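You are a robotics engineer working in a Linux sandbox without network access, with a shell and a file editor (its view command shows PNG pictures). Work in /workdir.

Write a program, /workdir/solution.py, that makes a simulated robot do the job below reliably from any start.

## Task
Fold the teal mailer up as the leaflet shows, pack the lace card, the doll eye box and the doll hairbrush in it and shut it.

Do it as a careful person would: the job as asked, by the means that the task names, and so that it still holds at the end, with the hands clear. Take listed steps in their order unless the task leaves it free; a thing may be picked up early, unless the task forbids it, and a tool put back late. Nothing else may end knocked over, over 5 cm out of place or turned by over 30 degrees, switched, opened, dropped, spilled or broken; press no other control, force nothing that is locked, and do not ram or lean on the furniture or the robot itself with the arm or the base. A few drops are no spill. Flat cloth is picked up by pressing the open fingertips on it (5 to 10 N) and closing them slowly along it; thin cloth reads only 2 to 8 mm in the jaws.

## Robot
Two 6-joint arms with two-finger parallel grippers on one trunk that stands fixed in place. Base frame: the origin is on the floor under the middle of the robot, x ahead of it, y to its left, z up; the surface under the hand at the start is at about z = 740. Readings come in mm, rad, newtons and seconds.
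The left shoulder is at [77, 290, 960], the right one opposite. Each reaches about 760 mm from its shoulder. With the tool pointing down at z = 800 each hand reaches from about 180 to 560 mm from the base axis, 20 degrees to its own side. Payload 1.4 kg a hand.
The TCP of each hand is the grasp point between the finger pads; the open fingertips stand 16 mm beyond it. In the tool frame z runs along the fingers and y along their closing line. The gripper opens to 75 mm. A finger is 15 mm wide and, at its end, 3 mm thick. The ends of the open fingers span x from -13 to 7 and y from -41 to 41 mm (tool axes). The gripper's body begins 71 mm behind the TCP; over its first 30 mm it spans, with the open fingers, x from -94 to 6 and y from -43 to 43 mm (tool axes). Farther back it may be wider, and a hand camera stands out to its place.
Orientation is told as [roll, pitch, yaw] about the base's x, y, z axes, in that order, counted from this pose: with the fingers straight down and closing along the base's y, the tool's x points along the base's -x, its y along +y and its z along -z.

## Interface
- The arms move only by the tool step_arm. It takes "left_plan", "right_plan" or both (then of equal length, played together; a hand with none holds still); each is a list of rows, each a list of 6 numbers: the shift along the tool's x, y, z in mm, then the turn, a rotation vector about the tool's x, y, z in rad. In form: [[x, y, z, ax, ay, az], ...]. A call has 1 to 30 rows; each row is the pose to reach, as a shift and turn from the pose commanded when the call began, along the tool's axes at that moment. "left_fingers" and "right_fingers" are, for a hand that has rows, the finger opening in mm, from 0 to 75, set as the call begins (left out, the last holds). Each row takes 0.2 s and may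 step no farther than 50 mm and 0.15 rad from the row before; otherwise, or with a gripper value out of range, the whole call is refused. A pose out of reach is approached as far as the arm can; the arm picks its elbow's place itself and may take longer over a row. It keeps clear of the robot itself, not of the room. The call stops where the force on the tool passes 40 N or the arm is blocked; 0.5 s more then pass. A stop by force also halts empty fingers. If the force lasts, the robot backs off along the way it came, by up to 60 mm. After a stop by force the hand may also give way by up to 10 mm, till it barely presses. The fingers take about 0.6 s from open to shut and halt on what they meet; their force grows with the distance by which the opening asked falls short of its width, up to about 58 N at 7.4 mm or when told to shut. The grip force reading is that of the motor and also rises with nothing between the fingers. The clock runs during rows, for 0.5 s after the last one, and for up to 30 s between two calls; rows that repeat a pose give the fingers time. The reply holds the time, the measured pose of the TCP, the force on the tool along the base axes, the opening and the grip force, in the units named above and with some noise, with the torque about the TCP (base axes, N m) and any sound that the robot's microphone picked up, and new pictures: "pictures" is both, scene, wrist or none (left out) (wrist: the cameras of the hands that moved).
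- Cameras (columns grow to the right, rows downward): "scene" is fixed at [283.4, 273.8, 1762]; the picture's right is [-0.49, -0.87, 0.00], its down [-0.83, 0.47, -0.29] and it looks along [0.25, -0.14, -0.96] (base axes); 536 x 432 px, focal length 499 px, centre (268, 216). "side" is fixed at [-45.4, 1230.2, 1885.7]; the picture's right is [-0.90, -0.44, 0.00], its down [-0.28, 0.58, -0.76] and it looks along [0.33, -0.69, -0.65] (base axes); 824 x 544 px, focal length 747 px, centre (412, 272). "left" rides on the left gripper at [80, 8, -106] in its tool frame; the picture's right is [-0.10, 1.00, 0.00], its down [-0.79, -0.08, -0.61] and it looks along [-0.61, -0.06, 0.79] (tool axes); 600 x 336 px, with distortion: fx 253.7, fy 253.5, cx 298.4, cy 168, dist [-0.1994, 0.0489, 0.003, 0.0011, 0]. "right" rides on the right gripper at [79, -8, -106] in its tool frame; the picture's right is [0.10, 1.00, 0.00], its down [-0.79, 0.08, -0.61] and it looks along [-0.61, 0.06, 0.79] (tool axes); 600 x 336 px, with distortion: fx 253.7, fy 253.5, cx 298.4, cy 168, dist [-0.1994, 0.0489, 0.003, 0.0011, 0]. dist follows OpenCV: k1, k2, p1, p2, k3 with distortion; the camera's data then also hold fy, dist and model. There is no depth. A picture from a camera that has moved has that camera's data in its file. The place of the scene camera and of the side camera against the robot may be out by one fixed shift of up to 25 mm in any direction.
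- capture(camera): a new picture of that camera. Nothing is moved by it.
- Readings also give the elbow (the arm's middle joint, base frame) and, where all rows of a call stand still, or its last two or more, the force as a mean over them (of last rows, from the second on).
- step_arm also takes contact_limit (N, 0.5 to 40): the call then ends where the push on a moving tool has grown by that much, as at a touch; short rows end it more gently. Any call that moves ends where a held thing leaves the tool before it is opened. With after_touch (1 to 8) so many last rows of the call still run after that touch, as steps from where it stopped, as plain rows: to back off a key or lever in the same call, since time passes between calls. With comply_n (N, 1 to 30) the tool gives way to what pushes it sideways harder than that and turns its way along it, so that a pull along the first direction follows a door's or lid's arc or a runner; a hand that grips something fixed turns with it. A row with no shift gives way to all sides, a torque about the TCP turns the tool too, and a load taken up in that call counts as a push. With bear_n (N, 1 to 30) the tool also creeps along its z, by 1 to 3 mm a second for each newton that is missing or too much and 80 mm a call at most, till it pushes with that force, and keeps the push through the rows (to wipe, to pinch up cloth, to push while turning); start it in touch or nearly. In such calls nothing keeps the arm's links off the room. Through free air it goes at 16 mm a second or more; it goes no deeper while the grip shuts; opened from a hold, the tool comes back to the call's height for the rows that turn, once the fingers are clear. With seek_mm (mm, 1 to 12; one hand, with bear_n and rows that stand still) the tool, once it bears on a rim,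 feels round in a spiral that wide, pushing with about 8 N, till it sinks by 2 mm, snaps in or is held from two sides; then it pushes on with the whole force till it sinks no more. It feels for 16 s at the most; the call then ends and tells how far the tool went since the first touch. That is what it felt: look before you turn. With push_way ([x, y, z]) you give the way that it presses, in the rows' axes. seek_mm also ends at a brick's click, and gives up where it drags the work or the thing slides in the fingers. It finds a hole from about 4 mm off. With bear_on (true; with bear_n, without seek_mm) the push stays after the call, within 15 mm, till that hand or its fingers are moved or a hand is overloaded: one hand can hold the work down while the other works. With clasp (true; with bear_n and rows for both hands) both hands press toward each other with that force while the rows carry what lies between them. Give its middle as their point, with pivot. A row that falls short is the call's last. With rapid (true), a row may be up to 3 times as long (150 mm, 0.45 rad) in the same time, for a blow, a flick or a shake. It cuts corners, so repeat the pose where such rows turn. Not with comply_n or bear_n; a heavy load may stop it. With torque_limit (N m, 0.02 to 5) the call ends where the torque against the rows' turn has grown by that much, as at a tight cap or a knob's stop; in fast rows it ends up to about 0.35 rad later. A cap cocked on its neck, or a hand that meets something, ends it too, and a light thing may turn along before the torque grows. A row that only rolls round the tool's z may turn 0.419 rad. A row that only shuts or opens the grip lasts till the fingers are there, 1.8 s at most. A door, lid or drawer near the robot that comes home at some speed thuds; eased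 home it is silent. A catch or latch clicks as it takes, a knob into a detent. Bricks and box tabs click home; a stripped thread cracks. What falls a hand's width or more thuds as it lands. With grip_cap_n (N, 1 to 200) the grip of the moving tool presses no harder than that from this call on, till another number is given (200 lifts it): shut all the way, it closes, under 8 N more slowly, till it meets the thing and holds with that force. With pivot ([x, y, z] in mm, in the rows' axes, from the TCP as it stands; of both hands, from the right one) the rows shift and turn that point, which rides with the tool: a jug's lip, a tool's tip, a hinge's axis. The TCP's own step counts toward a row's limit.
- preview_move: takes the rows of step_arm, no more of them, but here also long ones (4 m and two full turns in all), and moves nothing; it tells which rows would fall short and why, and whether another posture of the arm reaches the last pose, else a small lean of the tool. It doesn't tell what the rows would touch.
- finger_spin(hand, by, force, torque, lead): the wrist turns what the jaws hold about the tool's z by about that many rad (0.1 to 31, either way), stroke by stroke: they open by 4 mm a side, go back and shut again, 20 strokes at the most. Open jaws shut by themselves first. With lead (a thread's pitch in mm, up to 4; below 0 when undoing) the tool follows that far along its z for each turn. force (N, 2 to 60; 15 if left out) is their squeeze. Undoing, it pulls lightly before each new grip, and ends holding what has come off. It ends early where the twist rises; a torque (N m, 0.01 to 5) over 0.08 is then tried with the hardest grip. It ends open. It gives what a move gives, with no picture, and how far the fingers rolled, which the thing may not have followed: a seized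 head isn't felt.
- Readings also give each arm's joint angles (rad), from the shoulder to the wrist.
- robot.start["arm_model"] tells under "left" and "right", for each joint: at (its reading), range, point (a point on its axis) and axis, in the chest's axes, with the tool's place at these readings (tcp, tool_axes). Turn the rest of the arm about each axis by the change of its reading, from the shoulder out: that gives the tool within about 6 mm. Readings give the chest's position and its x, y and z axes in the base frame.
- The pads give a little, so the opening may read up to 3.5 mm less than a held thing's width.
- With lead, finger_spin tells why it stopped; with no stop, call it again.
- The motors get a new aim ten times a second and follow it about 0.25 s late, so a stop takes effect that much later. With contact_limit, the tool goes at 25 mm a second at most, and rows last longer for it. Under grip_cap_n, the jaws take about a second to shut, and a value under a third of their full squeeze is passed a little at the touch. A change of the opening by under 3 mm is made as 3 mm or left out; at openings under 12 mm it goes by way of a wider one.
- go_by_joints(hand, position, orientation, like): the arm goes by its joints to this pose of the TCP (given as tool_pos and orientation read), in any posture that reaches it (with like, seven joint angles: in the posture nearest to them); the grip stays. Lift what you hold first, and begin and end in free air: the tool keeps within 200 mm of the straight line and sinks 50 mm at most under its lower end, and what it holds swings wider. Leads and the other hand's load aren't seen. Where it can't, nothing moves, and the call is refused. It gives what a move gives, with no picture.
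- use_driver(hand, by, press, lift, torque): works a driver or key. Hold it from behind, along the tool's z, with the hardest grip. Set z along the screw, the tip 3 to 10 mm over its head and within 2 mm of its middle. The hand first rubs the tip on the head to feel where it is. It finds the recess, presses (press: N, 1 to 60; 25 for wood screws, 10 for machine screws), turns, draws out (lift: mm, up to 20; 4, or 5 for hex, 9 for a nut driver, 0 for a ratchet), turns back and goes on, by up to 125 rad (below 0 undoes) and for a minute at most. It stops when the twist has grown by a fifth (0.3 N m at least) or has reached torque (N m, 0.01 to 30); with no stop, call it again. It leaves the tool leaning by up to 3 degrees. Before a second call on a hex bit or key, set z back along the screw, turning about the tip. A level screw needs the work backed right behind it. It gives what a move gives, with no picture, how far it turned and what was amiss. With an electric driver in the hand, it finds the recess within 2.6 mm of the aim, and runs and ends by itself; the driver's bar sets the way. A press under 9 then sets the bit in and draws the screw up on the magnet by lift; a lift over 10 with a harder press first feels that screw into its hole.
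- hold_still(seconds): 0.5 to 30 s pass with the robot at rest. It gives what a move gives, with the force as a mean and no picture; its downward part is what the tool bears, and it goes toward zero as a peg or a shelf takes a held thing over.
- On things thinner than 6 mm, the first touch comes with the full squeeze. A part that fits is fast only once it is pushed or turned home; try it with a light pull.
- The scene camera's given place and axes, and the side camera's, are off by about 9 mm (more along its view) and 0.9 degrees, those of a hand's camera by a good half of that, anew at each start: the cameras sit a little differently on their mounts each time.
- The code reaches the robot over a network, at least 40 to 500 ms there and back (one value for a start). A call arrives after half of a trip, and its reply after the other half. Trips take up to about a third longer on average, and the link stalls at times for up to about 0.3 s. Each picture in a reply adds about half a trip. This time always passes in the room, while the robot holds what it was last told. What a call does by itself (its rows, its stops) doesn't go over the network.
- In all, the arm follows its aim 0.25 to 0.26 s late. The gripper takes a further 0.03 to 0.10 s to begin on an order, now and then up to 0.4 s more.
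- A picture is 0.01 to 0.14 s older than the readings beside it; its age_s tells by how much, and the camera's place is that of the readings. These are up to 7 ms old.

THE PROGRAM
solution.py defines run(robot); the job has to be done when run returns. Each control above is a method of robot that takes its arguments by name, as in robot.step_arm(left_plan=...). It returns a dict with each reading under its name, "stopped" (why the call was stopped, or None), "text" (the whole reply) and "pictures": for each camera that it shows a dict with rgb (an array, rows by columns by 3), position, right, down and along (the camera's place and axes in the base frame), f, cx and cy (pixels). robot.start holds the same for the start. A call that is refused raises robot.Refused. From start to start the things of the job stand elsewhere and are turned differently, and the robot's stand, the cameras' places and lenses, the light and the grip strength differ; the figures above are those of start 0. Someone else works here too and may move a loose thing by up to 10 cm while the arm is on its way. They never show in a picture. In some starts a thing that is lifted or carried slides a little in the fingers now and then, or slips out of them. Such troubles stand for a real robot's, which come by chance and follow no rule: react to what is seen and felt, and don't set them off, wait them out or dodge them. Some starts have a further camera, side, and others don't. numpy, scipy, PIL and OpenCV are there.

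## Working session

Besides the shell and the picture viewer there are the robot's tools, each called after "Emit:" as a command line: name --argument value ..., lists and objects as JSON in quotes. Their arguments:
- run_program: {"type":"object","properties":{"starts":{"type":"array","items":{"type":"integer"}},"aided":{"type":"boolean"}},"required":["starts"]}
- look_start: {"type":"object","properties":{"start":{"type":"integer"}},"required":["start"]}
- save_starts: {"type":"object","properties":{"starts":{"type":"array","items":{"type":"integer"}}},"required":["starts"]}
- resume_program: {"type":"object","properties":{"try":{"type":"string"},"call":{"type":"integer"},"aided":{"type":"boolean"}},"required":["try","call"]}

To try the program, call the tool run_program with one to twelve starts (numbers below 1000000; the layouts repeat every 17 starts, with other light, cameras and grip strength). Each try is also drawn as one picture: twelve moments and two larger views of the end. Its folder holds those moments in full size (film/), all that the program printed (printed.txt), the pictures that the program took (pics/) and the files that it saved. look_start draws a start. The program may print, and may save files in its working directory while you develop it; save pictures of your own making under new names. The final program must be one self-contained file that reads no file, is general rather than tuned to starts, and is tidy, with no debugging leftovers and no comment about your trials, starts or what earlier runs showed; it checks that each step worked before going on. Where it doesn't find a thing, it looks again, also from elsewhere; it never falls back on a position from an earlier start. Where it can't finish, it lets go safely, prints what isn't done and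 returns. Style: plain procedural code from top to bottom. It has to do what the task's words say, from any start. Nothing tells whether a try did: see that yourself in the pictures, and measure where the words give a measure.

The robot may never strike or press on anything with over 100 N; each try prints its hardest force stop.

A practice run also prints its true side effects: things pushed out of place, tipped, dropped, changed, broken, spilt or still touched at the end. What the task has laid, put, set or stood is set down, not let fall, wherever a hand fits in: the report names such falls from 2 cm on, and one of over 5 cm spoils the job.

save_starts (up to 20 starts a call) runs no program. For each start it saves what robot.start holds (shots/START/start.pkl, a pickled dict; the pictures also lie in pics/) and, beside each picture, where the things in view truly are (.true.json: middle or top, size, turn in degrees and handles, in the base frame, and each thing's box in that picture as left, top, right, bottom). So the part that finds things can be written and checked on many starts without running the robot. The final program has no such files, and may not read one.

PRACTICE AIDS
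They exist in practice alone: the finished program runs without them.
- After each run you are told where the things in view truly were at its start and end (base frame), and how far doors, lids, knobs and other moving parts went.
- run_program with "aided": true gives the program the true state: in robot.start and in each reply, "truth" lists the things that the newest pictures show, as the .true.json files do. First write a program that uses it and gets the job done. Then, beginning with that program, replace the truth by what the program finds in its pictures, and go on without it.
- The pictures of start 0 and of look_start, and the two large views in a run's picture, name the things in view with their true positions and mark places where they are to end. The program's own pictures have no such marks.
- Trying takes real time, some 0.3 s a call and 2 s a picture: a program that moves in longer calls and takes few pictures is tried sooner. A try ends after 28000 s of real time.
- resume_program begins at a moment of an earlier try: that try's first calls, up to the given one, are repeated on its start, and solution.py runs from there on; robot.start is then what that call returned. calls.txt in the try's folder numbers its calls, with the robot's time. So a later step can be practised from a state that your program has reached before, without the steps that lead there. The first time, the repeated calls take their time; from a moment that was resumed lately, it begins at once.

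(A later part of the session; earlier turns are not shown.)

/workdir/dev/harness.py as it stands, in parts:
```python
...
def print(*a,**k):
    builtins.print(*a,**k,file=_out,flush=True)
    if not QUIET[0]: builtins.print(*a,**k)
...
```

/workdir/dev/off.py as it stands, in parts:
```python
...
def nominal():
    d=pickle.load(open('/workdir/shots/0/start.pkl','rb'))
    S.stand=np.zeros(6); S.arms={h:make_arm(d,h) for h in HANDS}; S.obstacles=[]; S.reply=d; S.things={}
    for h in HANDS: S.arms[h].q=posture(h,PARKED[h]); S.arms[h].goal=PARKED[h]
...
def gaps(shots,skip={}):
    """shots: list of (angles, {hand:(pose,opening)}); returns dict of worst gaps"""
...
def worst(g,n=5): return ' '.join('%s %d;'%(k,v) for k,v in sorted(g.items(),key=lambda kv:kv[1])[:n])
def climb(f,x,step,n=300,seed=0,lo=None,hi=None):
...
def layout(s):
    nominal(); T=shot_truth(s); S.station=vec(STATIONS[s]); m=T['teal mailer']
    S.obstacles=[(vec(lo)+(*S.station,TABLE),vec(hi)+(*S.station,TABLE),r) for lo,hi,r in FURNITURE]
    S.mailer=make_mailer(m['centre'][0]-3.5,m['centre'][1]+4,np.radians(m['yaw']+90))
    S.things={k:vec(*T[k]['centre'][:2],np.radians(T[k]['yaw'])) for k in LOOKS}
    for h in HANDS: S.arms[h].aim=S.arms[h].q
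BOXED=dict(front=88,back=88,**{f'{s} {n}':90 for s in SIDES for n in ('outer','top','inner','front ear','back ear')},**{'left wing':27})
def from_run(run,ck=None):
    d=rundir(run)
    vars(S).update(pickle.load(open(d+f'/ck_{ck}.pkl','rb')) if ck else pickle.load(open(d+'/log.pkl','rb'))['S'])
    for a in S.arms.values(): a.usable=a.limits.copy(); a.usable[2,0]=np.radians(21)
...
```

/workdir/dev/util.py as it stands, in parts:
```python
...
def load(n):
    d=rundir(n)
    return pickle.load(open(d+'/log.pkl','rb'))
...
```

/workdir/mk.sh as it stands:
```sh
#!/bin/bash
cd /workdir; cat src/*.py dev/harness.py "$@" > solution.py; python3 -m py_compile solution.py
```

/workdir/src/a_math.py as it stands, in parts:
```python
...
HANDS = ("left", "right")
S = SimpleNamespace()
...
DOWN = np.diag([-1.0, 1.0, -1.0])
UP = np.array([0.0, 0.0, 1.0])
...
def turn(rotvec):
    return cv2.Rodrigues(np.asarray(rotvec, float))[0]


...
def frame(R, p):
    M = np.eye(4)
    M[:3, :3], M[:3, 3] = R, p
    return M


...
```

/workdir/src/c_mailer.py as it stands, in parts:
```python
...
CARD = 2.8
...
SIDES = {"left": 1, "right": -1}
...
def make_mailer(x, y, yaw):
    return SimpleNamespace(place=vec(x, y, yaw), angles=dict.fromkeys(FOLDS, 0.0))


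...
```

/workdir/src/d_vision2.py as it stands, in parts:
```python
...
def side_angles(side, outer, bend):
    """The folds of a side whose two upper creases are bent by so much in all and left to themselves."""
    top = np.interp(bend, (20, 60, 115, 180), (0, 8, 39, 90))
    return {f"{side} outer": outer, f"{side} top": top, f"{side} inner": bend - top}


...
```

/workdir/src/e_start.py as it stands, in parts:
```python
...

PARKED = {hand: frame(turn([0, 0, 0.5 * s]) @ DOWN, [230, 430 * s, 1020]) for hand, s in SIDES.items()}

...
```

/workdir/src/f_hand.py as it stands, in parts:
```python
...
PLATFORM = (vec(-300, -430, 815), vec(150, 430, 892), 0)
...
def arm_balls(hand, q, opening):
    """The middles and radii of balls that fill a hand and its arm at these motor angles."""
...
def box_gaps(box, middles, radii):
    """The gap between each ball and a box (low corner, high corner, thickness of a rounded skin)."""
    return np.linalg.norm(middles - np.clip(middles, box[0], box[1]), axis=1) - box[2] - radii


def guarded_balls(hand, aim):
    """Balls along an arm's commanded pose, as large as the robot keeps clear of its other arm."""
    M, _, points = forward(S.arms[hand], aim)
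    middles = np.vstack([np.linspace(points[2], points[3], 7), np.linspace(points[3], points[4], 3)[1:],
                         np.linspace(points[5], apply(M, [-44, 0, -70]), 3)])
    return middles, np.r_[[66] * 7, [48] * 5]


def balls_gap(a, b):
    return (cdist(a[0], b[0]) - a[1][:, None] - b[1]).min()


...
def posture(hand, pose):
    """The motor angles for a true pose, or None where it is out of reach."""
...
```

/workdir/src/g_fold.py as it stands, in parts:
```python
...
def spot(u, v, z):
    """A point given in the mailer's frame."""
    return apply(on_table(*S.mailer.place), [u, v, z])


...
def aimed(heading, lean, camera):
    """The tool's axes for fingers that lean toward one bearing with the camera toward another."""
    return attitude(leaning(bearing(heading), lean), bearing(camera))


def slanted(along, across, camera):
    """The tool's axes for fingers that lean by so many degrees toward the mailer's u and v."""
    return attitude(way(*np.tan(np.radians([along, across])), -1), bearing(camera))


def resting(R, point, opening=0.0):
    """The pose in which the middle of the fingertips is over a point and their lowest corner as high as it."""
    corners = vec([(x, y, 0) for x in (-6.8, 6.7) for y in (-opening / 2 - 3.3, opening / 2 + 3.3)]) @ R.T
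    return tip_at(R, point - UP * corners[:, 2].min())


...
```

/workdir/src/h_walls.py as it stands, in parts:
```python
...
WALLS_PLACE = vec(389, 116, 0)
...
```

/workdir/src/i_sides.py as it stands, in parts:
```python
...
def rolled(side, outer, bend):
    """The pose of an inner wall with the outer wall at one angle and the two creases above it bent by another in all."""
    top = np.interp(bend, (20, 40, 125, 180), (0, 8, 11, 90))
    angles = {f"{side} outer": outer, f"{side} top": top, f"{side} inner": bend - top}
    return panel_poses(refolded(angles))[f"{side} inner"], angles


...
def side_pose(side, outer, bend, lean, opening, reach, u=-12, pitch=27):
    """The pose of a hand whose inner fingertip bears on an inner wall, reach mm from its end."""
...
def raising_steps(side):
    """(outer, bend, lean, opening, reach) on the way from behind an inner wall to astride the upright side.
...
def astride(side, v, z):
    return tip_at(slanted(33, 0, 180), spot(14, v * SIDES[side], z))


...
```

```bash
cd /workdir && cat src/d_vision.py src/d_vision2.py && cat > tmp/p.py <<'E'
exec(open('/workdir/dev/off.py').read())
nominal()
for z,pitch in ((1020,0),(1020,-.2),(1000,-.2),(1020,-.3),(1020,.2)):
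  for h,s in SIDES.items():
    P=frame(turn([0,0,0.5*s])@turn([0,pitch,0])@DOWN,[230,430*s,z])
    q=posture(h,P); arm=S.arms[h]
    print(z,pitch,h,None if q is None else np.degrees(q).round(), None if q is None else box_gaps(PLATFORM,*arm_balls(h,q,0))[:-3].min())
print(np.degrees(arm.limits))
E
python3 tmp/p.py
```

```text
# ---------------------------------------------------------------- seeing

# A finger's edges as its camera sees them (tool frame, y from the finger's inner face).
FINGER_CORNERS = vec([[7.22, 2.24, 8.31], [7.24, 7.37, -20.41], [7.68, 21.58, -48.43],
                      [8.73, -0.86, 12.37], [-4.54, -1.52, 10.53], [-45.29, 0.97, -34.16]])


def project(picture, camera, points):
    local = (np.asarray(points, float) - camera[:3, 3]) @ camera[:3, :3]
    depth = np.maximum(local[..., 2], 1e-3)
    x, y = np.clip(local[..., 0] / depth, -9, 9), np.clip(local[..., 1] / depth, -9, 9)
    if "dist" in picture:
        k1, k2, p1, p2, k3 = picture["dist"]
        r = x * x + y * y
        grow = 1 + r * (k1 + r * (k2 + r * k3))
        x, y = x * grow + 2 * p1 * x * y + p2 * (r + 2 * x * x), y * grow + p1 * (r + 2 * y * y) + 2 * p2 * x * y
    return np.stack([picture["f"] * x + picture["cx"], picture.get("fy", picture["f"]) * y + picture["cy"]], -1)


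def take_view(name):
    """A new picture, with what is known of its camera's place and of where the arms hide things."""
    view = SimpleNamespace(name=name, picture=call("capture", camera=name)["pictures"][name])
    if name in HANDS:
        arm = S.arms[name]
        view.q, view.way, view.opening = arm.q.copy(), arm.way.copy(), S.reply[name + "_grip_width"]
        view.torques = weight_torques(arm, arm.q)
        view.camera = true_pose(name) @ true_mount(arm)
    else:
        view.camera = S.fixed_cameras.setdefault(name, camera_pose(view.picture))
    return develop(view, [arm_balls(hand, arm.q, S.reply[hand + "_grip_width"]) for hand, arm in S.arms.items()])


def develop(view, arms):
    rgb = view.picture["rgb"].astype(np.float32)
    view.teal, view.bright = (rgb[..., 1] + rgb[..., 2]) / 2 - rgb[..., 0], rgb[..., 1]
    view.tint, view.free = view.teal / (view.bright + 12), np.ones(rgb.shape[:2], np.float32)
    for middles, radii in arms:
        local = apply(inverse(view.camera), middles)
        seen = (unit(local)[:, 2] > 0.47) & (local[:, 2] > radii + 20)
        sizes = view.picture["f"] * (radii[seen] + (3.5 if view.name in HANDS else 12)) / local[seen, 2]
        for pixel, size in zip(project(view.picture, view.camera, middles[seen]), sizes):
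            cv2.circle(view.free, pixel.round().astype(int).tolist(), int(size), 0, -1)
    return view


def sample(image, pixels, outside=0.0):
    return map_coordinates(image, [pixels[..., 1], pixels[..., 0]], order=1, cval=outside)


def from_above(view, image, corner, size, z=TABLE, pitch=2.0):
    """An image of the view laid on a level plane; its rows run along x and its columns along y from the corner."""
    x, y = np.meshgrid(*[corner[i] + np.arange(0, size[i], pitch) for i in (0, 1)], indexing="ij")
    pixels = project(view.picture, view.camera, np.stack([x, y, np.full_like(x, z)], -1)).astype(np.float32)
    return cv2.remap(image, pixels[..., 0], pixels[..., 1], cv2.INTER_LINEAR)


def profiles(image, pixels, normals, reach):
    offsets = np.arange(-reach - 5, reach + 5.01, 0.5)
    return offsets, sample(image, pixels[:, None] + offsets[None, :, None] * normals[:, None], np.nan)


def step_place(offsets, values, best):
    """The middle of the fall in each profile around its sample number best + 10."""
    falls, rows, near = np.nan_to_num(values[:, :-2] - values[:, 2:]), np.arange(len(best)), np.arange(-4, 5)
    weights = np.clip(falls[rows[:, None], best[:, None] + 9 + near], 0, None)
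    weights = np.clip(weights - 0.3 * weights.max(1, keepdims=True), 0, None)
    return offsets[best + 10] + 0.5 * (weights @ near) / (weights.sum(1) + 1e-9)


def picture_normals(view, camera, points, tangents, outward):
    pixels = project(view.picture, camera, points)
    along = unit(project(view.picture, camera, points + 0.3 * tangents) - pixels)
    normals = np.c_[along[:, 1], -along[:, 0]]
    return pixels, normals * np.sign(((project(view.picture, camera, points + 0.3 * outward) - pixels) * normals).sum(1))[:, None]


def find_rims(view, camera, mailer, reach, among=True):
    """Where the mailer's silhouette and cut edges lie in a picture, within reach pixels of where the model has them."""
    poses, eye, chosen = panel_poses(mailer), camera[:3, 3], np.flatnonzero(np.ones(len(RIM_PANEL), bool) & among)
    stack = vec(list(poses.values()))[RIM_PANEL[chosen]]
    R, origin = stack[:, :3, :3], stack[:, :3, 3]
    flat = RIM_POINT[chosen] + UP * CARD * (((eye - origin) * R[:, :, 2]).sum(1) > CARD / 2)[:, None]
    points, outward = np.einsum("nij,nj->ni", R, flat) + origin, np.einsum("nij,nj->ni", R, RIM_NORMAL[chosen])
    tangents, sight = np.cross(outward, R[:, :, 2]), points - eye
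    across = unit(np.cross(tangents, sight))
    across *= np.sign((across * outward).sum(1))[:, None]
    pixel = np.linalg.norm(sight, axis=1, keepdims=True) / view.picture["f"]
    pixels, normals = picture_normals(view, camera, points, tangents, outward)
    shares = ray_hits(poses, eye, np.vstack([points - 0.3 * outward, points + across * pixel, points + 3.5 * across * pixel]))
    nearest = shares.min(1).reshape(3, -1)
    keep = (nearest[0] > 0.985) & (unit(sight) @ camera[:3, 2] > 0.47) & (sample(view.free, pixels + 2 * normals) > 0.9)
    outline = np.isinf(nearest[1:]).all(0) & (abs((unit(sight) * R[:, :, 2]).sum(1)) > 0.12)
    cut = RIM_CUT[chosen] & (CARD * abs((across * R[:, :, 2]).sum(1)) > 1.1 * pixel[:, 0]) & ((sight * outward).sum(1) < 0)
    keep &= outline | (cut & (nearest[2] > 1.03))
    pixels, normals, outline = pixels[keep], normals[keep], outline[keep, None]
    offsets, teal = profiles(view.teal, pixels, normals, reach)
    tint, bright = [np.nan_to_num(profiles(image, pixels, normals, reach)[1]) for image in (view.tint, view.bright)]
    fall = np.nan_to_num(teal[:, :-4] - teal[:, 4:], nan=-1)[:, 8:-8]
    inner, near, far = tint[:, 5:-15], tint[:, 12:-8], tint[:, 20:]
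    fall[~np.where(outline, (bright[:, 20:] > 45) & (far < 0.45 * inner), near < 0.72 * inner) | (inner < 0.19)] = -1
    best = (fall / (1 + (offsets[10:-10] / (2 * reach)) ** 2)).argmax(1)
    found = fall[np.arange(len(best)), best] > np.where(outline[:, 0], 8, 6)
    seen, panels = pixels + step_place(offsets, teal, best)[:, None] * normals, RIM_PANEL[chosen][keep]
    return SimpleNamespace(panel=panels[found], flat=flat[keep][found], seen=seen[found], normals=normals[found], expected=panels,
                           trust=np.where(outline[found, 0], 1, 0.4))


def rim_misses(view, camera, poses, rims):
    stack = poses[rims.panel]
    points = np.einsum("nij,nj->ni", stack[:, :3, :3], rims.flat) + stack[:, :3, 3]
    return ((project(view.picture, camera, points) - rims.seen) * rims.normals).sum(1)


def fit_pose(pose, find, misses, spread, reaches):
    """Refines a camera's pose by edges; gives it with the information (inverse covariance) that the edges hold."""
    x, information, good = np.zeros(6), np.zeros((6, 6)), 0
    for reach in reaches:
        edges = find(pose @ nudge(x), reach)
        if len(edges.seen) < 12:
            return pose, np.zeros((6, 6)), 0
        for _ in range(4):
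            r, Jm = jacobian(lambda y: misses(pose @ nudge(y), edges), x, spread * 1e-3)
            weights = 1 / (1 + (r / (reach / 7)) ** 2) / (reach / 4) ** 2
            information = Jm.T @ (Jm * weights[:, None])
            x = x - np.linalg.solve(information + np.diag(spread ** -2.0), Jm.T @ (weights * r) + x / spread ** 2)
        good = int((abs(r) < 0.6).sum())
    return pose @ nudge(x), information, good


def locate_camera(view, mailer, spread, reaches):
    poses = vec(list(panel_poses(mailer).values()))
    return fit_pose(view.camera, lambda camera, reach: find_rims(view, camera, mailer, reach),
                    lambda camera, rims: rim_misses(view, camera, poses, rims), spread, reaches)


def find_fingers(view, mount, reach):
    """Where the fingers' edges lie in a hand's picture, within reach pixels of where this mount has them."""
    lines = [(0, 1, 8, (0, 1, 0)), (1, 2, 8, (0, 1, 0)), (0, 3, 1, (0, 0, 1))]
    if view.opening > 20:
        lines += [(3, 4, 3, (0, -1, 0)), (4, 5, 8, (0, -1, 0))]
    rows = []
    for a, b, count, outward in lines:
        along = FINGER_CORNERS[b] - FINGER_CORNERS[a]
        for t in np.linspace(0, 1, count + 2)[1:-1]:
            rows += [vec([FINGER_CORNERS[a] + t * along + (0, view.opening / 2, 0), unit(along), outward]) * (1, s, 1) for s in (-1, 1)]
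    points, tangents, outward = vec(rows).transpose(1, 0, 2)
    pixels, normals = picture_normals(view, mount, points, tangents, outward)
    offsets, bright = profiles(view.bright, pixels, normals, reach)
    level = np.log(np.nan_to_num(bright) + 25)
    rise = np.where(bright[:, 6:-14] < 75, (level[:, 4:] - level[:, :-4])[:, 8:-8], 0)
    best = rise.argmax(1)
    found = rise[np.arange(len(best)), best] > 0.3
    seen = pixels + step_place(offsets, -bright, best)[:, None] * normals
    return SimpleNamespace(points=points[found], seen=seen[found], normals=normals[found])


def locate_mount(view):
    arm = S.arms[view.name]
    return fit_pose(true_mount(arm), lambda mount, reach: find_fingers(view, mount, reach),
                    lambda mount, e: ((project(view.picture, mount, e.points) - e.seen) * e.normals).sum(1),
                    ARM_SPREAD[24:], (20, 12, 6, 3, 3))


def search_mailer(view, yaws):
    """The place (x, y, yaw) at which the mailer, folded as it is, best covers the teal in a view, and the share covered."""
    corner, size, pitch, eye = vec(-250, -900), (1500, 1800), 5.0, view.camera[:3, 3]
    score = from_above(view, np.where(view.tint > 0.25, 1, -0.15).astype(np.float32) * view.free, corner, size, pitch=pitch)
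    best = -np.inf, None
    for yaw in yaws:
        shape, place = np.zeros((161, 161), np.float32), S.mailer.place[:2]
        for name, pose in panel_poses(SimpleNamespace(place=(*place, yaw), angles=S.mailer.angles)).items():
            rays = apply(pose, np.pad(PANELS[name].outline, ((0, 0), (0, 1)))) - eye
            cells = ((eye + rays * (TABLE - eye[2]) / rays[:, 2:])[:, :2] - place) / pitch + 80
            cv2.fillPoly(shape, [np.round(cells[:, ::-1]).astype(np.int32)], 1.0)
        rim = cv2.dilate(shape, np.ones((9, 9))) - shape
        _, value, _, (column, row) = cv2.minMaxLoc(cv2.matchTemplate(score, shape - rim, cv2.TM_CCORR) / shape.sum())
        if value > best[0]:
            best = value, vec(*(corner + pitch * (vec(row, column) + 80)), yaw)
    return best[1], best[0]


# ---------------------------------------------------------------- calibrating

STAND_SPREAD = vec(6, 6, 15, 0.02, 0.02, 0.01)
FIXED_SPREAD = vec(18, 18, 25, 0.016, 0.016, 0.016)
POSE_NOISE = vec(0.3, 0.3, 0.3, 0.0012, 0.0012, 0.0012)


def whitener(information, noise):
    """A matrix that scales a pose's miss to unit spread, given the edges' information and the model's own noise."""
    covariance = np.linalg.inv(information + np.diag((300 * noise) ** -2.0)) + np.diag(noise ** 2)
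    return np.linalg.cholesky(np.linalg.inv(covariance)).T


def add_sighting(view, wide):
    """Keeps where a hand's camera stood against the flat blank and against its own fingers."""
    spread = vec(12, 12, 12, 0.04, 0.04, 0.04) if wide else vec(5, 5, 5, 0.015, 0.015, 0.015)
    camera, information, good = locate_camera(view, S.mailer, spread, (36, 24, 14, 8, 4, 3, 3) if wide else (16, 8, 4, 3, 3))
    mount, mount_information, mount_good = locate_mount(view)
    if good < 60:
        return False
    S.sightings.append(SimpleNamespace(
        hand=view.name, q=view.q, way=view.way, torques=view.torques,
        camera=inverse(on_table(*S.mailer.place)) @ camera, white=whitener(information, POSE_NOISE),
        mount=mount, mount_white=whitener(mount_information * (mount_good > 20), 5 * POSE_NOISE)))
    return True


def calibrate():
    """Fits both arms' errors, the stand's and the blank's place to all sightings so far. Tells how many of each hand agree."""
    def misses(x, sighting):
        arm = S.arms[sighting.hand]
        errors, stand, place = x[:30], x[30:36], x[36:]
        mount = arm.mount @ nudge(errors[24:])
        tool = base_pose(arm, errors, stand) @ forward(arm, link_angles(errors, sighting.q, sighting.way, sighting.torques))[0]
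        return np.r_[sighting.white @ twist_of(inverse(on_table(*place) @ sighting.camera) @ tool @ mount),
                     sighting.mount_white @ twist_of(inverse(sighting.mount) @ mount)]

    x = np.r_[S.arms["left"].errors, S.arms["right"].errors, S.stand, S.mailer.place]
    guess = np.r_[ARM_GUESS, ARM_GUESS, np.zeros(6), S.mailer.place]
    spread = np.r_[ARM_SPREAD, ARM_SPREAD, STAND_SPREAD, 40, 40, 0.2]
    for _ in range(3):
        normal, slope, agreeing = np.diag(spread ** -2.0), (x - guess) / spread ** 2, dict.fromkeys(HANDS, 0)
        for sighting in S.sightings:
            used = np.r_[30 * HANDS.index(sighting.hand) + np.arange(30), 60:69]
            r, Jm = jacobian(lambda y: misses(y, sighting), x[used], spread[used] * 1e-3)
            weights = np.repeat([1 / (1 + (part ** 2).sum() / 40) for part in (r[:6], r[6:])], 6)
            normal[np.ix_(used, used)] += Jm.T @ (Jm * weights[:, None])
            slope[used] += Jm.T @ (weights * r)
            agreeing[sighting.hand] += np.linalg.norm(r[:6]) < 9
        x = x - np.linalg.solve(normal, slope)
    S.arms["left"].errors, S.arms["right"].errors, S.stand, S.mailer.place = np.split(x, (30, 60, 66))
    return agreeing


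# ---------------------------------------------------------------- following the mailer

VIEW_SPREAD = {True: vec(0.6, 0.6, 0.6, 0.002, 0.002, 0.002), False: vec(1.5, 1.5, 1.5, 0.0015, 0.0015, 0.0015)}


def fit_mailer(views, shift, folds, reaches):
    """Fits the mailer's place (off by about shift mm) and these folds (name: degrees of doubt) to its silhouette."""
    names, count = list(folds), 3 + len(folds)
    guess = np.r_[S.mailer.place, [S.mailer.angles[n] for n in names], np.zeros(6 * len(views))]
    spread = np.r_[shift, shift, shift / 150, list(folds.values()), np.ravel([VIEW_SPREAD[v.name in HANDS] for v in views])]

    def shaped(x):
        return SimpleNamespace(place=x[:3], angles={**S.mailer.angles, **dict(zip(names, x[3:count]))})

    x = guess.copy()
    for reach in reaches:
        rims = [find_rims(v, v.camera @ nudge(x[count + 6 * i:][:6]), shaped(x), reach) for i, v in enumerate(views)]
        for _ in range(3):
            steps = spread * 1e-3
            poses = [vec(list(panel_poses(shaped(x + np.eye(len(x))[k] * steps[k] * (k < count))).values())) for k in range(count + 1)]
            normal, slope = np.diag(spread ** -2.0), (x - guess) / spread ** 2
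            for i, (view, edges) in enumerate(zip(views, rims)):
                own = np.arange(6) + count + 6 * i
                r, camera_part = jacobian(lambda y: rim_misses(view, view.camera @ nudge(y), poses[-1], edges), x[own], steps[own])
                camera = view.camera @ nudge(x[own])
                Jm = np.column_stack([(rim_misses(view, camera, poses[k], edges) - r) / steps[k] for k in range(count)] + [camera_part])
                weights, used = edges.trust / (1 + (r / (reach / 7)) ** 2) / (reach / 3) ** 2, np.r_[:count, own]
                normal[np.ix_(used, used)] += Jm.T @ (Jm * weights[:, None])
                slope[used] += Jm.T @ (weights * r)
            x = x - np.linalg.solve(normal, slope)
    S.mailer = shaped(x)
    return [view.camera @ nudge(x[count + 6 * i:][:6]) for i, view in enumerate(views)]


def rim_counts(views, cameras, mailer, names, reach=1.5):
    """For each panel, how many of its rim points are seen where the model has them, and how many should be."""
    among = np.isin(RIM_PANEL, [list(PANELS).index(name) for name in names])
    rims = [find_rims(view, camera, mailer, reach, among) for view, camera in zip(views, cameras)]
    return [sum(np.bincount(getattr(r, part), minlength=len(PANELS)) for r in rims) for part in ("panel", "expected")]


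def side_angles(side, outer, bend):
    """The folds of a side whose two upper creases are bent by so much in all and left to themselves."""
    top = np.interp(bend, (20, 60, 115, 180), (0, 8, 39, 90))
    return {f"{side} outer": outer, f"{side} top": top, f"{side} inner": bend - top}


def scan_fold(views, cameras, name):
    """Sets a fold to the angle, of all that it may have, that the pictures bear out best; an outer wall or the lid with what hangs on it."""
    def support(angles):
        found, expected = rim_counts(views, cameras, refolded(angles), carried_by(name), 2.5)
        weights = [1 if panel in angles else 0.5 for panel in PANELS]
        return weights @ (found - 0.4 * expected) - 0.03 * max([abs(angles[n] - S.mailer.angles[n]) for n in angles])

    if "outer" in name:
        side = name.split()[0]
        choices = [side_angles(side, outer, bend) for outer in range(0, 76, 5) for bend in range(15, 136, 8)] + [side_angles(side, 90, 180)]
    elif name == "lid":
        choices = [{name: lid, "tuck": tuck} for lid in range(0, 64, 3) for tuck in (50, 62, 74)]
        choices += [{name: lid, "tuck": np.interp(lid, (60, 75, 90), (104, 100, 88))} for lid in range(58, 92, 3)]
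    else:
        choices = [{name: angle} for angle in range(0, 126, 3 if name == "back" else 5)]
    S.mailer = refolded(max([{n: S.mailer.angles[n] for n in choices[0]}] + choices, key=support))


def read_mailer(views, changed, shift=10):
    """Finds the mailer's place and folds in pictures, where some may have changed by much. Tells the share that fits."""
    loose = [n for name in changed for n in (carried_by(name) if "outer" in name else [name])]
    folds = {name: 10 if name in loose else 2.5 if angle > 3 else 0.4 for name, angle in S.mailer.angles.items()}
    cameras = fit_mailer(views, shift, folds, (22, 14, 8, 4))
    for name in FOLDS:
        if name in changed:
            scan_fold(views, cameras, name)
    cameras = fit_mailer(views, 3, {name: min(doubt, 4) for name, doubt in folds.items()}, (5, 3, 3))
    found, expected = rim_counts(views, cameras, S.mailer, PANELS)
    return found.sum() / max(expected.sum(), 80)


1020 0 left [-36.  -3.  97.  85.  90.  -7.] 134.0378998695433
1020 0 right [-36.  -3.  97.  85.  90.  -7.] 134.03789030278432
1020 -0.2 left [-37. -13. 105.  75.  88.  -8.] 134.60729730933673
1020 -0.2 right [-37. -13. 105.  75.  88.  -8.] 134.60727702407237
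1000 -0.2 left [-37. -14. 110.  71.  88.  -8.] 118.53336194816882
1000 -0.2 right [-37. -14. 110.  71.  88.  -8.] 118.53333637930271
1020 -0.3 left [-38. -18. 109.  71.  87.  -9.] 135.1313499970974
1020 -0.3 right [-38. -18. 109.  71.  87.  -9.] 135.13132303887045
1020 0.2 left None None
1020 0.2 right None None
[[-148.  173.]
 [ -88.  118.]
 [   2.  175.]
 [ -88.   88.]
 [   2.  178.]
 [-118.  118.]]
```

```bash
cd /workdir && python3 - <<'E'
import sys; sys.path.insert(0,'dev'); from ed import *
sub('e_start','frame(turn([0, 0, 0.5 * s]) @ DOWN, [230','frame(turn([0, 0, 0.5 * s]) @ turn([0, -0.25, 0]) @ DOWN, [230')
E
cat dev/x.py; ./mk.sh dev/x.py
```

```text
(no output)
```

Emit:
run_program --starts '[13]' --aided true

```text
start 13: the program ran to its end; ended at 1968 s after 1099 calls; force stops 0; side effects: none; picture: runs/099_start13/film.png
truly, at the start (base frame, mm): teal mailer middle [378.0, 228.0, 741.0], turned -120.0 degrees; lace card middle [400.0, -86.0, 748.0], turned -155.0 degrees; teal mailer inside top [381.0, 226.0, 743.0], turned -120.0 degrees; doll eye box middle [277.0, -79.0, 748.0], turned 139.0 degrees; doll hairbrush middle [546.0, -107.0, 748.0], turned -177.0 degrees; pinned hair strip middle [341.0, -496.0, 756.0], turned 0.0 degrees; pinned hair strip middle [397.0, -496.0, 756.0], turned 0.0 degrees; pinned hair strip middle [285.0, -496.0, 756.0], turned 0.0 degrees; pinned hair strip middle [453.0, -496.0, 756.0], turned 0.0 degrees; pinned hair strip middle [509.0, -496.0, 756.0], turned 0.0 degrees; teal mailer right outer wall middle [311.0, 111.0, 741.0], turned to -0.0 degrees (shut 90.0, open 0.0); teal mailer right front ear middle [233.0, 170.0, 741.0], turned to -0.0 degrees (shut 90.0, open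 0.0); pinned hair strip middle [565.0, -496.0, 756.0], turned 0.0 degrees; teal mailer right wall top middle [291.0, 76.0, 741.0], turned to 0.0 degrees (shut 90.0, open 0.0); cracked eye middle [350.0, -690.0, 757.0], turned -90.0 degrees; teal mailer front wall middle [293.0, 277.0, 741.0], turned to 0.0 degrees (shut 90.0, open 0.0)
truly, at the end (base frame, mm): teal mailer right wall top middle [382.0, -15.0, 815.0], turned to 84.1 degrees (shut 90.0, open 0.0); teal mailer left wall top middle [405.0, 174.0, 815.0], turned to 83.1 degrees (shut 90.0, open 0.0); teal mailer right lid wing middle [384.0, -7.0, 785.0], turned to 89.2 degrees (shut 90.0, open 0.0); teal mailer right outer wall middle [382.0, -18.0, 778.0], turned to 89.7 degrees (shut 90.0, open 0.0); teal mailer right inner wall middle [383.0, -11.0, 779.0], turned to 95.3 degrees (shut 90.0, open 0.0); teal mailer left lid wing middle [405.0, 165.0, 785.0], turned to 93.2 degrees (shut 90.0, open 0.0); teal mailer left outer wall middle [406.0, 178.0, 778.0], turned to 89.7 degrees (shut 90.0, open 0.0); teal mailer left inner wall middle [405.0, 171.0, 779.0], turned to 96.3 degrees (shut 90.0, open 0.0); teal mailer lid middle [394.0, 80.0, 812.0], turned to 91.2 degrees (shut 90.0, open 0.0); pinned hair strip middle [341.0, -208.0, 756.0], turned -180.0 degrees; pinned hair strip middle [397.0, -208.0, 756.0], turned -180.0 degrees; teal mailer front wall middle [332.0, 87.0, 778.0], turned to 89.3 degrees (shut 90.0, open 0.0); pinned hair strip middle [285.0, -208.0, 756.0], turned -180.0 degrees; pinned hair strip middle [453.0, -208.0, 756.0], turned -180.0 degrees; teal mailer back wall middle [454.0, 73.0, 778.0], turned to 91.0 degrees (shut 90.0, open 0.0); pinned hair strip middle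 [509.0, -207.0, 756.0], turned -180.0 degrees
truly, parts that move: teal mailer right outer wall turns from 90 (shut) to 0 (open) degrees: -0 at the start, -0.1 to 90.4 on the way, 89.7 at the end; teal mailer right front ear turns from 90 (shut) to 0 (open) degrees: -0 at the start, -18.5 to 166.2 on the way, 89.6 at the end; teal mailer right wall top turns from 90 (shut) to 0 (open) degrees: 0 at the start, -0.9 to 89.8 on the way, 84.1 at the end; teal mailer front wall turns from 90 (shut) to 0 (open) degrees: 0 at the start, 0 to 143.5 on the way, 89.3 at the end; teal mailer left front ear turns from 90 (shut) to 0 (open) degrees: -0 at the start, -13.5 to 167.9 on the way, 89.6 at the end; teal mailer left outer wall turns from 90 (shut) to 0 (open) degrees: 0 at the start, -0.1 to 90.9 on the way, 89.7 at the end; teal mailer left wall top turns from 90 (shut) to 0 (open) degrees: 0 at the start, -0.9 to 90.6 on the way, 83.1 at the end; teal mailer left inner wall turns from 90 (shut) to 0 (open) degrees: 0 at the start, 0 to 137.5 on the way, 96.3 at the end
real 947 cpu 91 sim 1966.8
```

```bash
cd /workdir && cut -c1-220 runs/099_start13/out.txt
```

```text
  find card:s74(1 3 1) card:r48(2 -2 1) card:r45(113 43 -51)  box:s72(2 3 0)  box:r32(277 -386 41)  box:r23(6 58 -12) rush:s87(2 3 -1) rush:r90(2 0 -1) rush:r92(2 3 1)
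ready 23 station 427 -202 ck 94
  pick[104] c0.0 p29 t0 w40  box:r80(1 1 2)
clear_way t204 (378 229 -30) off -0 1 0 s99  ck 118
  find card:r19(280 207 -23) card:s36(113 -74 46)  box:r19(201 456 -47)  box:s41(-96 261 -25) rush:r14(149 267 -86) rush:s87(2 3 -1) card:r48(2 -3 3)  box:r76(1 3 -2) card:r47(-132 40 7) card:r79(1 1 1)
  pick[137] c0.0 p29 t0 w44 card:r63(3 4 1)
clear_way t275 (378 229 -30) off -0 1 0 s99  ck 154
  find card:r59(2 2 2) card:s71(2 1 0)  box:r1(-251 206 59)  box:s46(-257 207 58) rush:r28(-307 27 -6) rush:s87(2 3 -1)  box:r76(1 3 -2)
slide_bla t337 (367 115 0) off 0 1 0 s99  ck 177
fold t371 (367 114 0) off -0 2 0 s99 Rinner=19/18 ck 198
fold t402 (366 114 0) off 0 2 0 s99 front=16/17 ck 219
fold t438 (367 113 0) off -0 2 0 s100 Linner=22/22 ck 239
fold t472 (366 109 1) off -0 2 -0 s100 Lwing=28/27 ck 260
fold t579 (344 101 4) off 0 1 -0 s90 back=81/81 LBear=0/-7 RBear=-0/-7 lift_b~5 bend_b~9 ck 324
slide_bla t627 (390 116 2) off 1 2 -0 s98 LBear=-0/-7 RBear=-1/-7 ck 344
fold t689 (392 117 1) off -0 2 0 s96 front=80/79 LBear=-0/-6 RFear=-0/-6 RBear=-1/-6 raise_~9 fold_f~5 ck 382
fold t746 (392 117 1) off -0 2 0 s95 LBear=-0/-6 RFear=85/86 RBear=-1/-6 fold_e~10 ck 410
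fold t800 (391 118 1) off -1 3 0 s97 back=67/68 LBear=-1/-6 RBear=86/84 fold_e~7 ck 438
fold t860 (392 117 1) off -0 2 0 s97 LFear=87/88 LBear=-1/-6 fold_e~8 ck 466
fold t915 (391 118 1) off -1 3 0 s97 LBear=84/86 fold_e~5 ck 494
fold_side t922 (392 117 1) off -0 2 0 s97 LFear=86/88 LBear=84/86 RFear=85/86 RBear=86/84 ck 501
  SOUND 558 heard: click, click
  sure 572 84 128
fold t1056 (384 154 -0) off 0 2 -0 s95 front=89 back=86 LBear=84/90 Lwing=21/21 Louter=91/90 Ltop=91/90 Linner=90/90 raise_~7 pull_w~4 latch_~6 releas~13 ck 586
fold_side t1064 (384 154 -0) off 0 2 -0 s92 RFear=83/86 RBear=82/84 ck 593
slide_box t1101 (387 115 -0) off 0 2 1 s94 LFear=84/90 LBear=83/90 ck 618
  REACH 647 right  an: row 1 (row 1: the arm would meet the other arm; short by 5.0 mm and 0.017 rad)
  at 647 ['fold_side', 'latch_side', 'guide', 'guide', 'follow', 'send'] Backing off: the right arm was held back
  REACH 648 left h n: row 1 (row 1: the arm would meet the other arm; short by 24.0 mm and 0.07 rad)
Backing off: the left arm was held back
  REACH 650 left h n: row 1 (row 1: the arm would meet the other arm; short by 9.0 mm and 0.0 rad)
Backing off: the left arm was held back
fold t1172 (366 126 -3) off -0 2 0 s92 Router=47/49 Rtop=23/4 Rinner=64/79 raise_~4 latch_~6 ck 662
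fold_side t1181 (366 125 -3) off 0 1 0 s94 Rtop=23/4 Rinner=64/79 ck 669
slide_box t1224 (390 115 -0) off 1 2 1 s96 Rtop=22/4 Rinner=63/79 ck 694
  SOUND 730 heard: click, click
fold t1340 (391 115 -0) off -0 2 1 s96 Ltop=91/86 RBear=84/90 Router=90/90 Rtop=96/89 Rinner=90/91 raise_~3 latch_~8 ck 755
slide_box t1383 (386 72 0) off -0 1 0 s94 Ltop=91/86 RBear=83/90 Rtop=97/87 ck 780
  pick[792] c0.0 p29 t0 w44 card:r66(2 4 -2)
pack t1446 (386 75 -1) off -0 2 0 s97 LBear=84/90 Ltop=91/86 RBear=83/90 Rtop=97/87 ck 809
  pick[822] c0.0 p29 t180 w40  box:r81(3 3 2)
pack t1517 (385 72 0) off -0 2 0 s92 Ltop=91/86 RBear=84/90 Rtop=98/87 ck 842
  pick[852] c0.0 p36 t180 w14 rush:r89(5 2 -1)
pack t1589 (390 73 -0) off -0 2 -0 s96 Ltop=91/86 RBear=83/90 Rtop=98/87 ck 870
hold_for_ t1619 (397 84 -6) off 1 1 1 s99 RBear=83/90 Rtop=98/86 Rinner=89/94 ck -
fold t1687 (396 84 -6) off 0 2 0 s96 Lwing=93/94 Ltop=91/86 RBear=84/90 Rtop=98/85 Rinner=88/94 fold_w~5 ck 925
hold_for_ t1714 (396 84 -6) off 1 3 0 s94 Ltop=91/85 Rtop=99/85 ck -
fold t1784 (398 84 -5) off 0 3 1 s98 Ltop=91/84 RBear=84/90 Rwing=91/91 Rtop=99/84 Rinner=88/95 fold_w~5 ck 982
hold_for_ t1814 (397 84 -6) off 1 4 0 s95 Ltop=91/84 Linner=90/96 Rtop=99/84 ck -
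  at 1023 ['bend_tuck', 'guide', 'guide'] Backing off: the right fingers are held up
fold t1874 (396 82 -6) off 0 1 0 s97 tuck=71/70 Ltop=92/83 Linner=90/96 Rtop=99/84 Rinner=87/95 bend_t~39 ck 1036
shut_lid t1942 (394 82 -7) off -0 2 0 s98 lid=84/84 tuck=100/96 Ltop=92/83 Linner=90/96 Rtop=99/84 Rinner=87/95 lead_c~14 ck 1078
fold t1964 (394 81 -7) off 0 1 0 s97 lid=85 Ltop=92/83 Linner=90/96 RFear=85/90 Rtop=100/84 Rinner=86/95 press_~6 ck 1095
END front=89 back=91 lid=91 tuck=88? LFear=90 LBear=90 Lwing=93 Louter=90 Ltop=83 Linner=96 RFear=90 RBear=90 Rwing=89 Router=90 Rtop=84 Rinner=95
real 947 cpu 91 sim 1966.8
```

View /workdir/runs/099_start13/film.png

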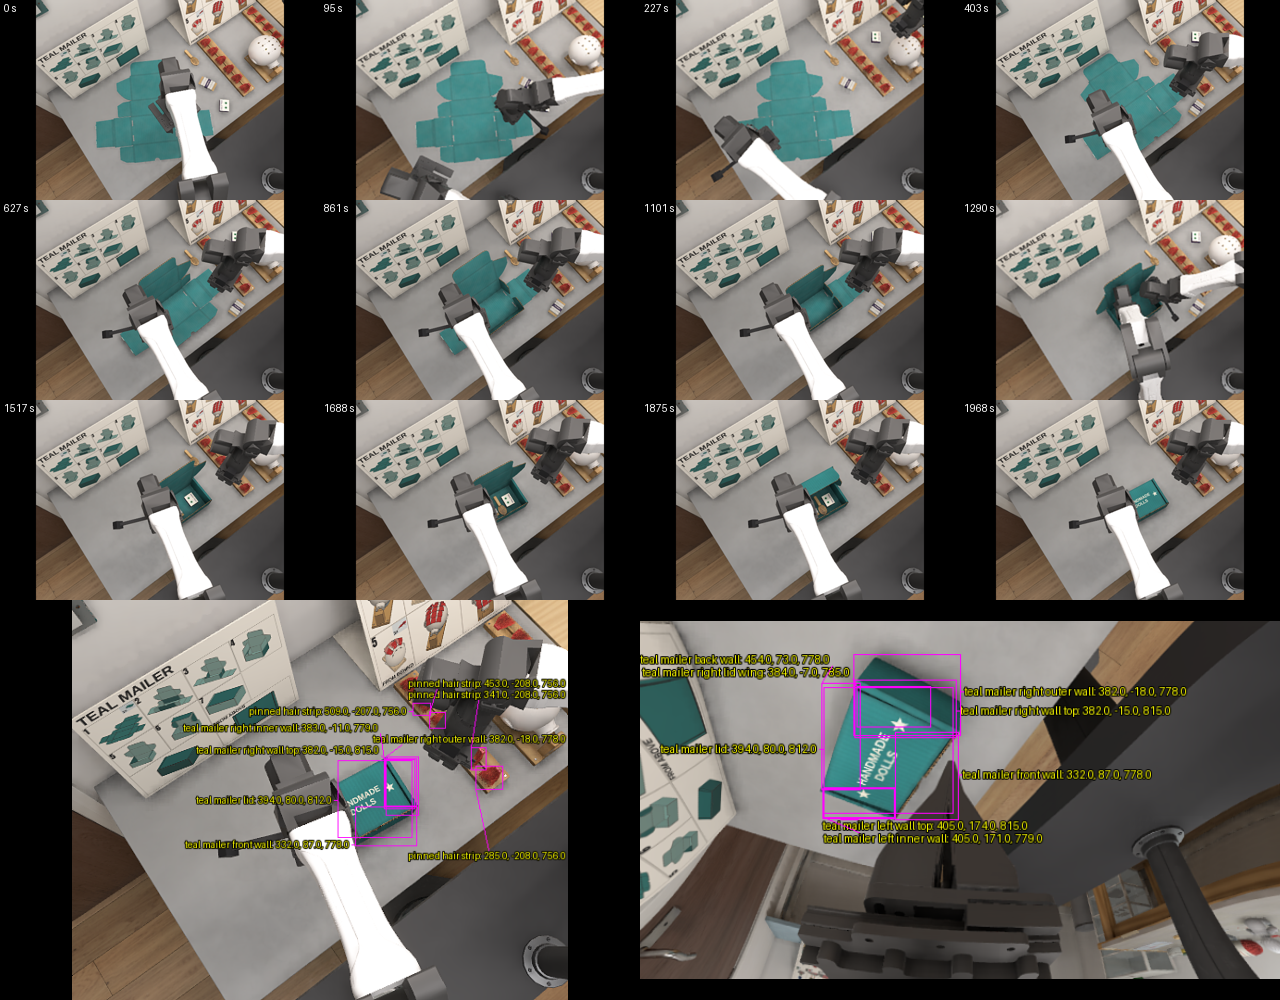

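```bash
cd /workdir && cat dev/lg.py; python3 dev/lg.py 99.13 right 640 652 99.13:618; python3 dev/lg.py 99.13 left 644 652 99.13:618;  python3 dev/lg.py 99.13 right 1005 1026 99.13:982
```

```text
# lg.py run hand lo hi [ck]: tip in the mailer's frame (of checkpoint ck), error, force
exec(open('/workdir/dev/off.py').read())
L=load(sys.argv[1]); h=sys.argv[2]; lo,hi=int(sys.argv[3]),int(sys.argv[4]); B=np.eye(4); B[2,3]=-740
if len(sys.argv)>5:
    r,c=sys.argv[5].split(':'); from_run(r,c); B=inverse(on_table(*S.mailer.place))
I=lambda x:' '.join('%d'%round(v) for v in x)
for e in L['log']:
    if lo<=e['n']<=hi and e['name']!='capture':
        t=apply(B@e['true'][h],TIP); g=apply(B@e['goal'][h],TIP); r=e['r']
        print(e['n'],'tip',I(t),'| err',I(t-g),'| rot %d'%np.degrees(np.linalg.norm(rotvec_of(e['true'][h][:3,:3].T@e['goal'][h][:3,:3]))),'| F',I(r[h+'_contact_force']),'| w',r[h+'_grip_width'],(r['stopped'] or '')[:60],'CLICK'*r['text'].count('click'))
640 tip -10 -89 90 | err 0 -3 -1 | rot 0 | F -3 -6 2 | w 73.4  
641 tip -10 -84 84 | err 1 -3 0 | rot 0 | F -3 -5 4 | w 73.4  
642 tip -9 -76 75 | err 1 0 1 | rot 0 | F -2 -5 2 | w 69.6  
643 tip -9 -69 64 | err 2 3 1 | rot 0 | F 0 -3 2 | w 63.5  
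644 tip -7 -72 51 | err -4 2 -2 | rot 0 | F 1 0 2 | w 55.4  
645 tip -1 -75 44 | err -6 0 -1 | rot 1 | F -2 -1 2 | w 48.7  
646 tip 8 -78 34 | err -4 0 -2 | rot 0 | F -1 0 2 | w 43.8  
647 tip 10 -79 29 | err -4 0 -1 | rot 0 | F -4 -3 1 | w 43.8  
648 tip 11 -80 29 | err -3 -1 -1 | rot 0 | F -3 -3 2 | w 43.8  
649 tip 12 -80 29 | err -2 -1 -1 | rot 0 | F -3 -2 2 | w 43.8  
650 tip 12 -80 29 | err -2 -1 -1 | rot 0 | F -3 -2 2 | w 43.8  
651 tip 12 -80 29 | err 0 0 0 | rot 0 | F -3 -2 1 | w 43.8  
652 tip -22 -87 109 | err 5 -6 -7 | rot 2 | F -2 -2 -3 | w 43.8  
644 tip -22 29 2 | err -3 2 -3 | rot 0 | F 0 0 13 | w 0.0  
645 tip -22 29 2 | err -3 2 -3 | rot 0 | F 0 -1 14 | w 0.0  
646 tip -22 29 2 | err -3 2 -3 | rot 0 | F 1 -1 13 | w 0.0  
647 tip -22 29 2 | err -3 2 -3 | rot 0 | F 1 0 14 | w 0.0  
648 tip -23 29 1 | err -1 0 -1 | rot 0 | F -1 0 14 | w 0.0  
649 tip -23 29 1 | err 0 0 0 | rot 0 | F -1 0 12 | w 0.0  
650 tip -24 28 1 | err 14 -14 -95 | rot 0 | F 3 -1 11 | w 0.0  
651 tip -23 29 2 | err 15 -13 -95 | rot 0 | F 2 -1 12 | w 0.0  
652 tip -23 30 2 | err 15 -12 -95 | rot 0 | F 2 -1 10 | w 0.0  
1005 tip 60 -39 236 | err -1 1 -1 | rot 0 | F 0 1 -2 | w 36.0  
1006 tip 61 -39 237 | err 0 1 0 | rot 0 | F 4 3 1 | w 36.0  
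1007 tip 61 -39 237 | err 0 1 1 | rot 0 | F -4 0 -1 | w 2.0  
1008 tip 56 -40 237 | err 2 0 1 | rot 0 | F 5 2 1 | w 2.0  
1009 tip 44 -39 236 | err -4 1 0 | rot 1 | F 1 0 1 | w 2.0  
1010 tip 39 -40 234 | err -3 -1 1 | rot 1 | F 3 2 3 | w 2.3  
1011 tip 37 -41 231 | err 0 -2 1 | rot 1 | F 2 2 2 | w 2.3  
1012 tip 30 -38 227 | err -1 2 1 | rot 0 | F 3 3 2 | w 2.3  
1013 tip 27 -39 222 | err 0 0 1 | rot 0 | F 2 2 1 | w 2.3  
1014 tip 26 -39 217 | err 2 0 1 | rot 0 | F 0 0 4 | w 2.3  
1015 tip 22 -39 211 | err 2 0 1 | rot 0 | F 1 2 4 | w 2.3  
1016 tip 17 -37 205 | err -1 2 1 | rot 0 | F -1 0 3 | w 2.3  
1017 tip 16 -38 197 | err 0 1 1 | rot 0 | F 0 1 8 | w 11.6  
1018 tip 17 -40 194 | err 2 -1 4 | rot 1 | F -1 1 4 | w 16.2  
1019 tip 14 -38 189 | err 0 2 7 | rot 1 | F 0 -1 6 | w 21.5  
1020 tip 13 -38 175 | err 0 1 0 | rot 0 | F -1 2 9 | w 27.0  
1021 tip 14 -38 172 | err 0 1 4 | rot 0 | F -1 1 7 | w 31.6  
1022 tip 14 -37 168 | err 0 2 6 | rot 1 | F -1 1 7 | w 37.1  
1023 tip 13 -49 117 | err -3 -10 -38 | rot 7 | F -1 2 2 | w 41.2  
1024 tip 14 -53 111 | err -2 -13 -43 | rot 8 | F 0 1 2 | w 41.2  
1025 tip 14 -53 111 | err -2 -14 -44 | rot 8 | F 1 1 2 | w 41.2  
1026 tip 14 -55 109 | err 0 -2 -2 | rot 0 | F 0 0 -1 | w 41.2  
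```

```bash
cd /workdir && grep -h "bend_t~" runs/09*/out.txt runs/08*/out.txt | grep -o "tuck=[0-9/]*\|bend_t~[0-9]*" | paste - - ; cat > tmp/p.py <<'E'
exec(open('/workdir/dev/off.py').read())
from_run('99.13',618)
L={e['n']:e for e in load('99.13')['log']}
for n in (635,640,643,644,645,646,647):
    e=L[n]; a,b=guarded_balls('left',e['aim']['left']),guarded_balls('right',e['aim']['right'])
    D=cdist(a[0],b[0])-a[1][:,None]-b[1]; i,j=np.unravel_index(D.argmin(),D.shape); print(n,D.min(),i,j,a[0][i],b[0][j])
for h in HANDS: print(S.arms[h].errors[:6]*57.3,S.arms[h].errors[18:21])
print(S.stand)
for run,ck in (('91.9',None),('91.12',None),('91.14',None)):
  L=load(run)['log']; from_run(run)
  g=[(balls_gap(guarded_balls('left',e['aim']['left']),guarded_balls('right',e['aim']['right'])),e['n']) for e in L[100:] if e['name']=='step_arm']
  print(run,[(int(a),n) for a,n in sorted(g)[:25]])
E
python3 tmp/p.py
```

```text
tuck=65/64	bend_t~10
tuck=64/63	bend_t~8
tuck=66/65	bend_t~9
tuck=71/70	bend_t~39
tuck=63/62	bend_t~7
tuck=68/68	bend_t~6
tuck=63/63	bend_t~5
tuck=68/67	bend_t~6
tuck=66/65	bend_t~5
tuck=68/67	bend_t~6
635 106.31510123838561 8 11 [374.  154.5 914.3] [404.5 -45.3 923.5]
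640 42.28035138950307 6 8 [325.2 177.1 978.7] [ 375.4   35.3 1021.4]
643 13.129411598332169 6 8 [325.2 177.1 978.7] [371.9  59.4 990.8]
644 14.555393925513727 6 8 [325.2 177.1 978.7] [370.   56.8 971.8]
645 15.521158482578343 8 8 [374.  154.5 914.3] [378.4  57.5 969.2]
646 13.158756724205077 8 8 [374.  154.5 914.3] [379.7  53.  954.2]
647 8.059369008498791 8 8 [374.  154.5 914.3] [384.6  58.4 952.8]
[-0.3  0.5  0.8  3.9 -0.2 -1.3] [20.6  0.5  0.2]
[-0.   0.7 -0.3 -5.4 -0.9  1.7] [-20.6  -0.5  -0.3]
[-0. -0. -2. -0. -0.  0.]
91.9 [(3, 615), (4, 614), (6, 618), (7, 616), (9, 617), (10, 619), (14, 613), (14, 523), (17, 632), (17, 631), (17, 521), (19, 520), (19, 417), (20, 689), (21, 773), (21, 361), (21, 620), (23, 416), (23, 522), (24, 633), (25, 486), (26, 360), (26, 634), (26, 612), (27, 487)]
91.12 [(2, 566), (4, 567), (5, 570), (5, 568), (7, 569), (9, 571), (11, 565), (12, 583), (15, 482), (17, 582), (22, 572), (22, 573), (23, 584), (23, 564), (24, 356), (25, 574), (26, 412), (26, 722), (26, 644), (28, 575), (29, 411), (29, 355), (29, 585), (33, 481), (33, 167)]
91.14 [(3, 666), (3, 667), (6, 670), (6, 668), (8, 669), (10, 671), (12, 665), (20, 683), (20, 815), (22, 684), (23, 573), (23, 685), (23, 672), (23, 673), (23, 664), (26, 675), (27, 447), (28, 686), (30, 682), (30, 503), (31, 674), (31, 446), (31, 221), (33, 663), (33, 676)]
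```

```bash
cd /workdir && cat > tmp/p.py <<'E'
exec(open('/workdir/dev/off.py').read())
layout(13); S.mailer=make_mailer(*WALLS_PLACE); S.things={}
S.mailer.angles.update(BOXED); S.mailer.angles.update({'right outer':0,'right top':0,'right inner':19,'left wing':22,'front':86,'back':86})
side='right'
R=[]
for st in raising_steps(side)[::2]+[(90, 110, 4, 63, 12),(90, 122, 3, 55, 13, -4, 29), (90, 130, 2, 51, 12, 4, 31), (90, 140, 1, 45, 12, 12, 33)]:
    R.append((rolled(side,*st[:2])[1],side_pose(side,*st),st[3],np.zeros(3)))
R+= [(side_angles(side,90,160),astride(side,79,30),45,np.zeros(3)),(side_angles(side,90,160),astride(side,81,25),45,np.zeros(3)),(side_angles(side,90,180),astride(side,94,14),15,-24*UP)]
def f(x,place=None):
    hold=resting(slanted(*x[2:5]),spot(x[0],x[1],CARD))
    shots=[(a,{'left':(hold,0,-12*UP),'right':(p,o,F)}) for a,p,o,F in R]
    g=gaps(shots,{'left':('floor',)})
    return {k:v for k,v in g.items() if not k.startswith('right')}
def now():
    hold=resting(aimed(-40,17,171),spot(-19,27,CARD))
    g=gaps([(a,{'left':(hold,0,-12*UP),'right':(p,o,F)}) for a,p,o,F in R],{'left':('floor',)})
    print(worst({k:v for k,v in g.items() if not k.startswith('right')},8))
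now()
for x0 in ([-19,27,13,-11,171],[0,20,10,-40,90],[-10,20,20,-30,130],[-19,35,13,-11,200]):
  for vmax in (30,45):
    x,b=climb(f,x0,[8,8,6,6,15],n=250,lo=[-45,-20,-40,-60,0],hi=[45,vmax,50,40,360]); print(x,round(b),worst(f(x),7),flush=True)
E
time python3 tmp/p.py
```

```text
left:tuck -2; left:lid 0; guard 7; left:left top 12; left:left inner 12; left:left outer 16; left:left front ear 16; left:left wing 18;
[-25.3   7.   16.5 -16.5 176.6] 6 left:front 10; left:tuck 14; left:left inner 15; guard 15; left:left top 15; left:lid 16; mate 16;
[-26.8  20.5  15.4  -9.9 185.6] 5 left:front 8; guard 12; left:tuck 13; left:lid 14; left:left top 15; left:left inner 15; left:left front ear 19;
[-24.8  27.3   9.  -27.3 102.4] 5 left:front 8; mate 9; left:left top 14; left:left inner 14; left:right inner 16; left:left outer 18; left:left front ear 20;
[-24.2  29.3   9.6 -26.5 102.6] 5 left:front 8; mate 10; left:left top 14; left:left inner 14; left:right inner 16; left:left outer 18; left:left front ear 19;
[-18.7  24.4  18.  -12.6 165.5] 5 left:front 12; left:left top 12; guard 12; left:left inner 12; mate 14; left:tuck 15; left:left outer 17;
[-15.5  24.3  20.1 -10.2 174.3] 7 guard 12; left:left top 13; left:left inner 13; left:front 14; left:left front ear 18; left:left outer 18; left:tuck 19;
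[-18.5  26.1  17.9  -5.9 197.2] 7 left:front 11; guard 14; left:tuck 15; left:left inner 16; left:left top 16; left:lid 17; left:left outer 20;
[-23.8  24.6  15.8  -7.3 194.2] 5 left:front 9; left:tuck 12; guard 13; left:lid 14; left:left top 15; left:left inner 15; left:left outer 20;
real	1m34.198s
user	1m34.207s
sys	0m0.060s
```

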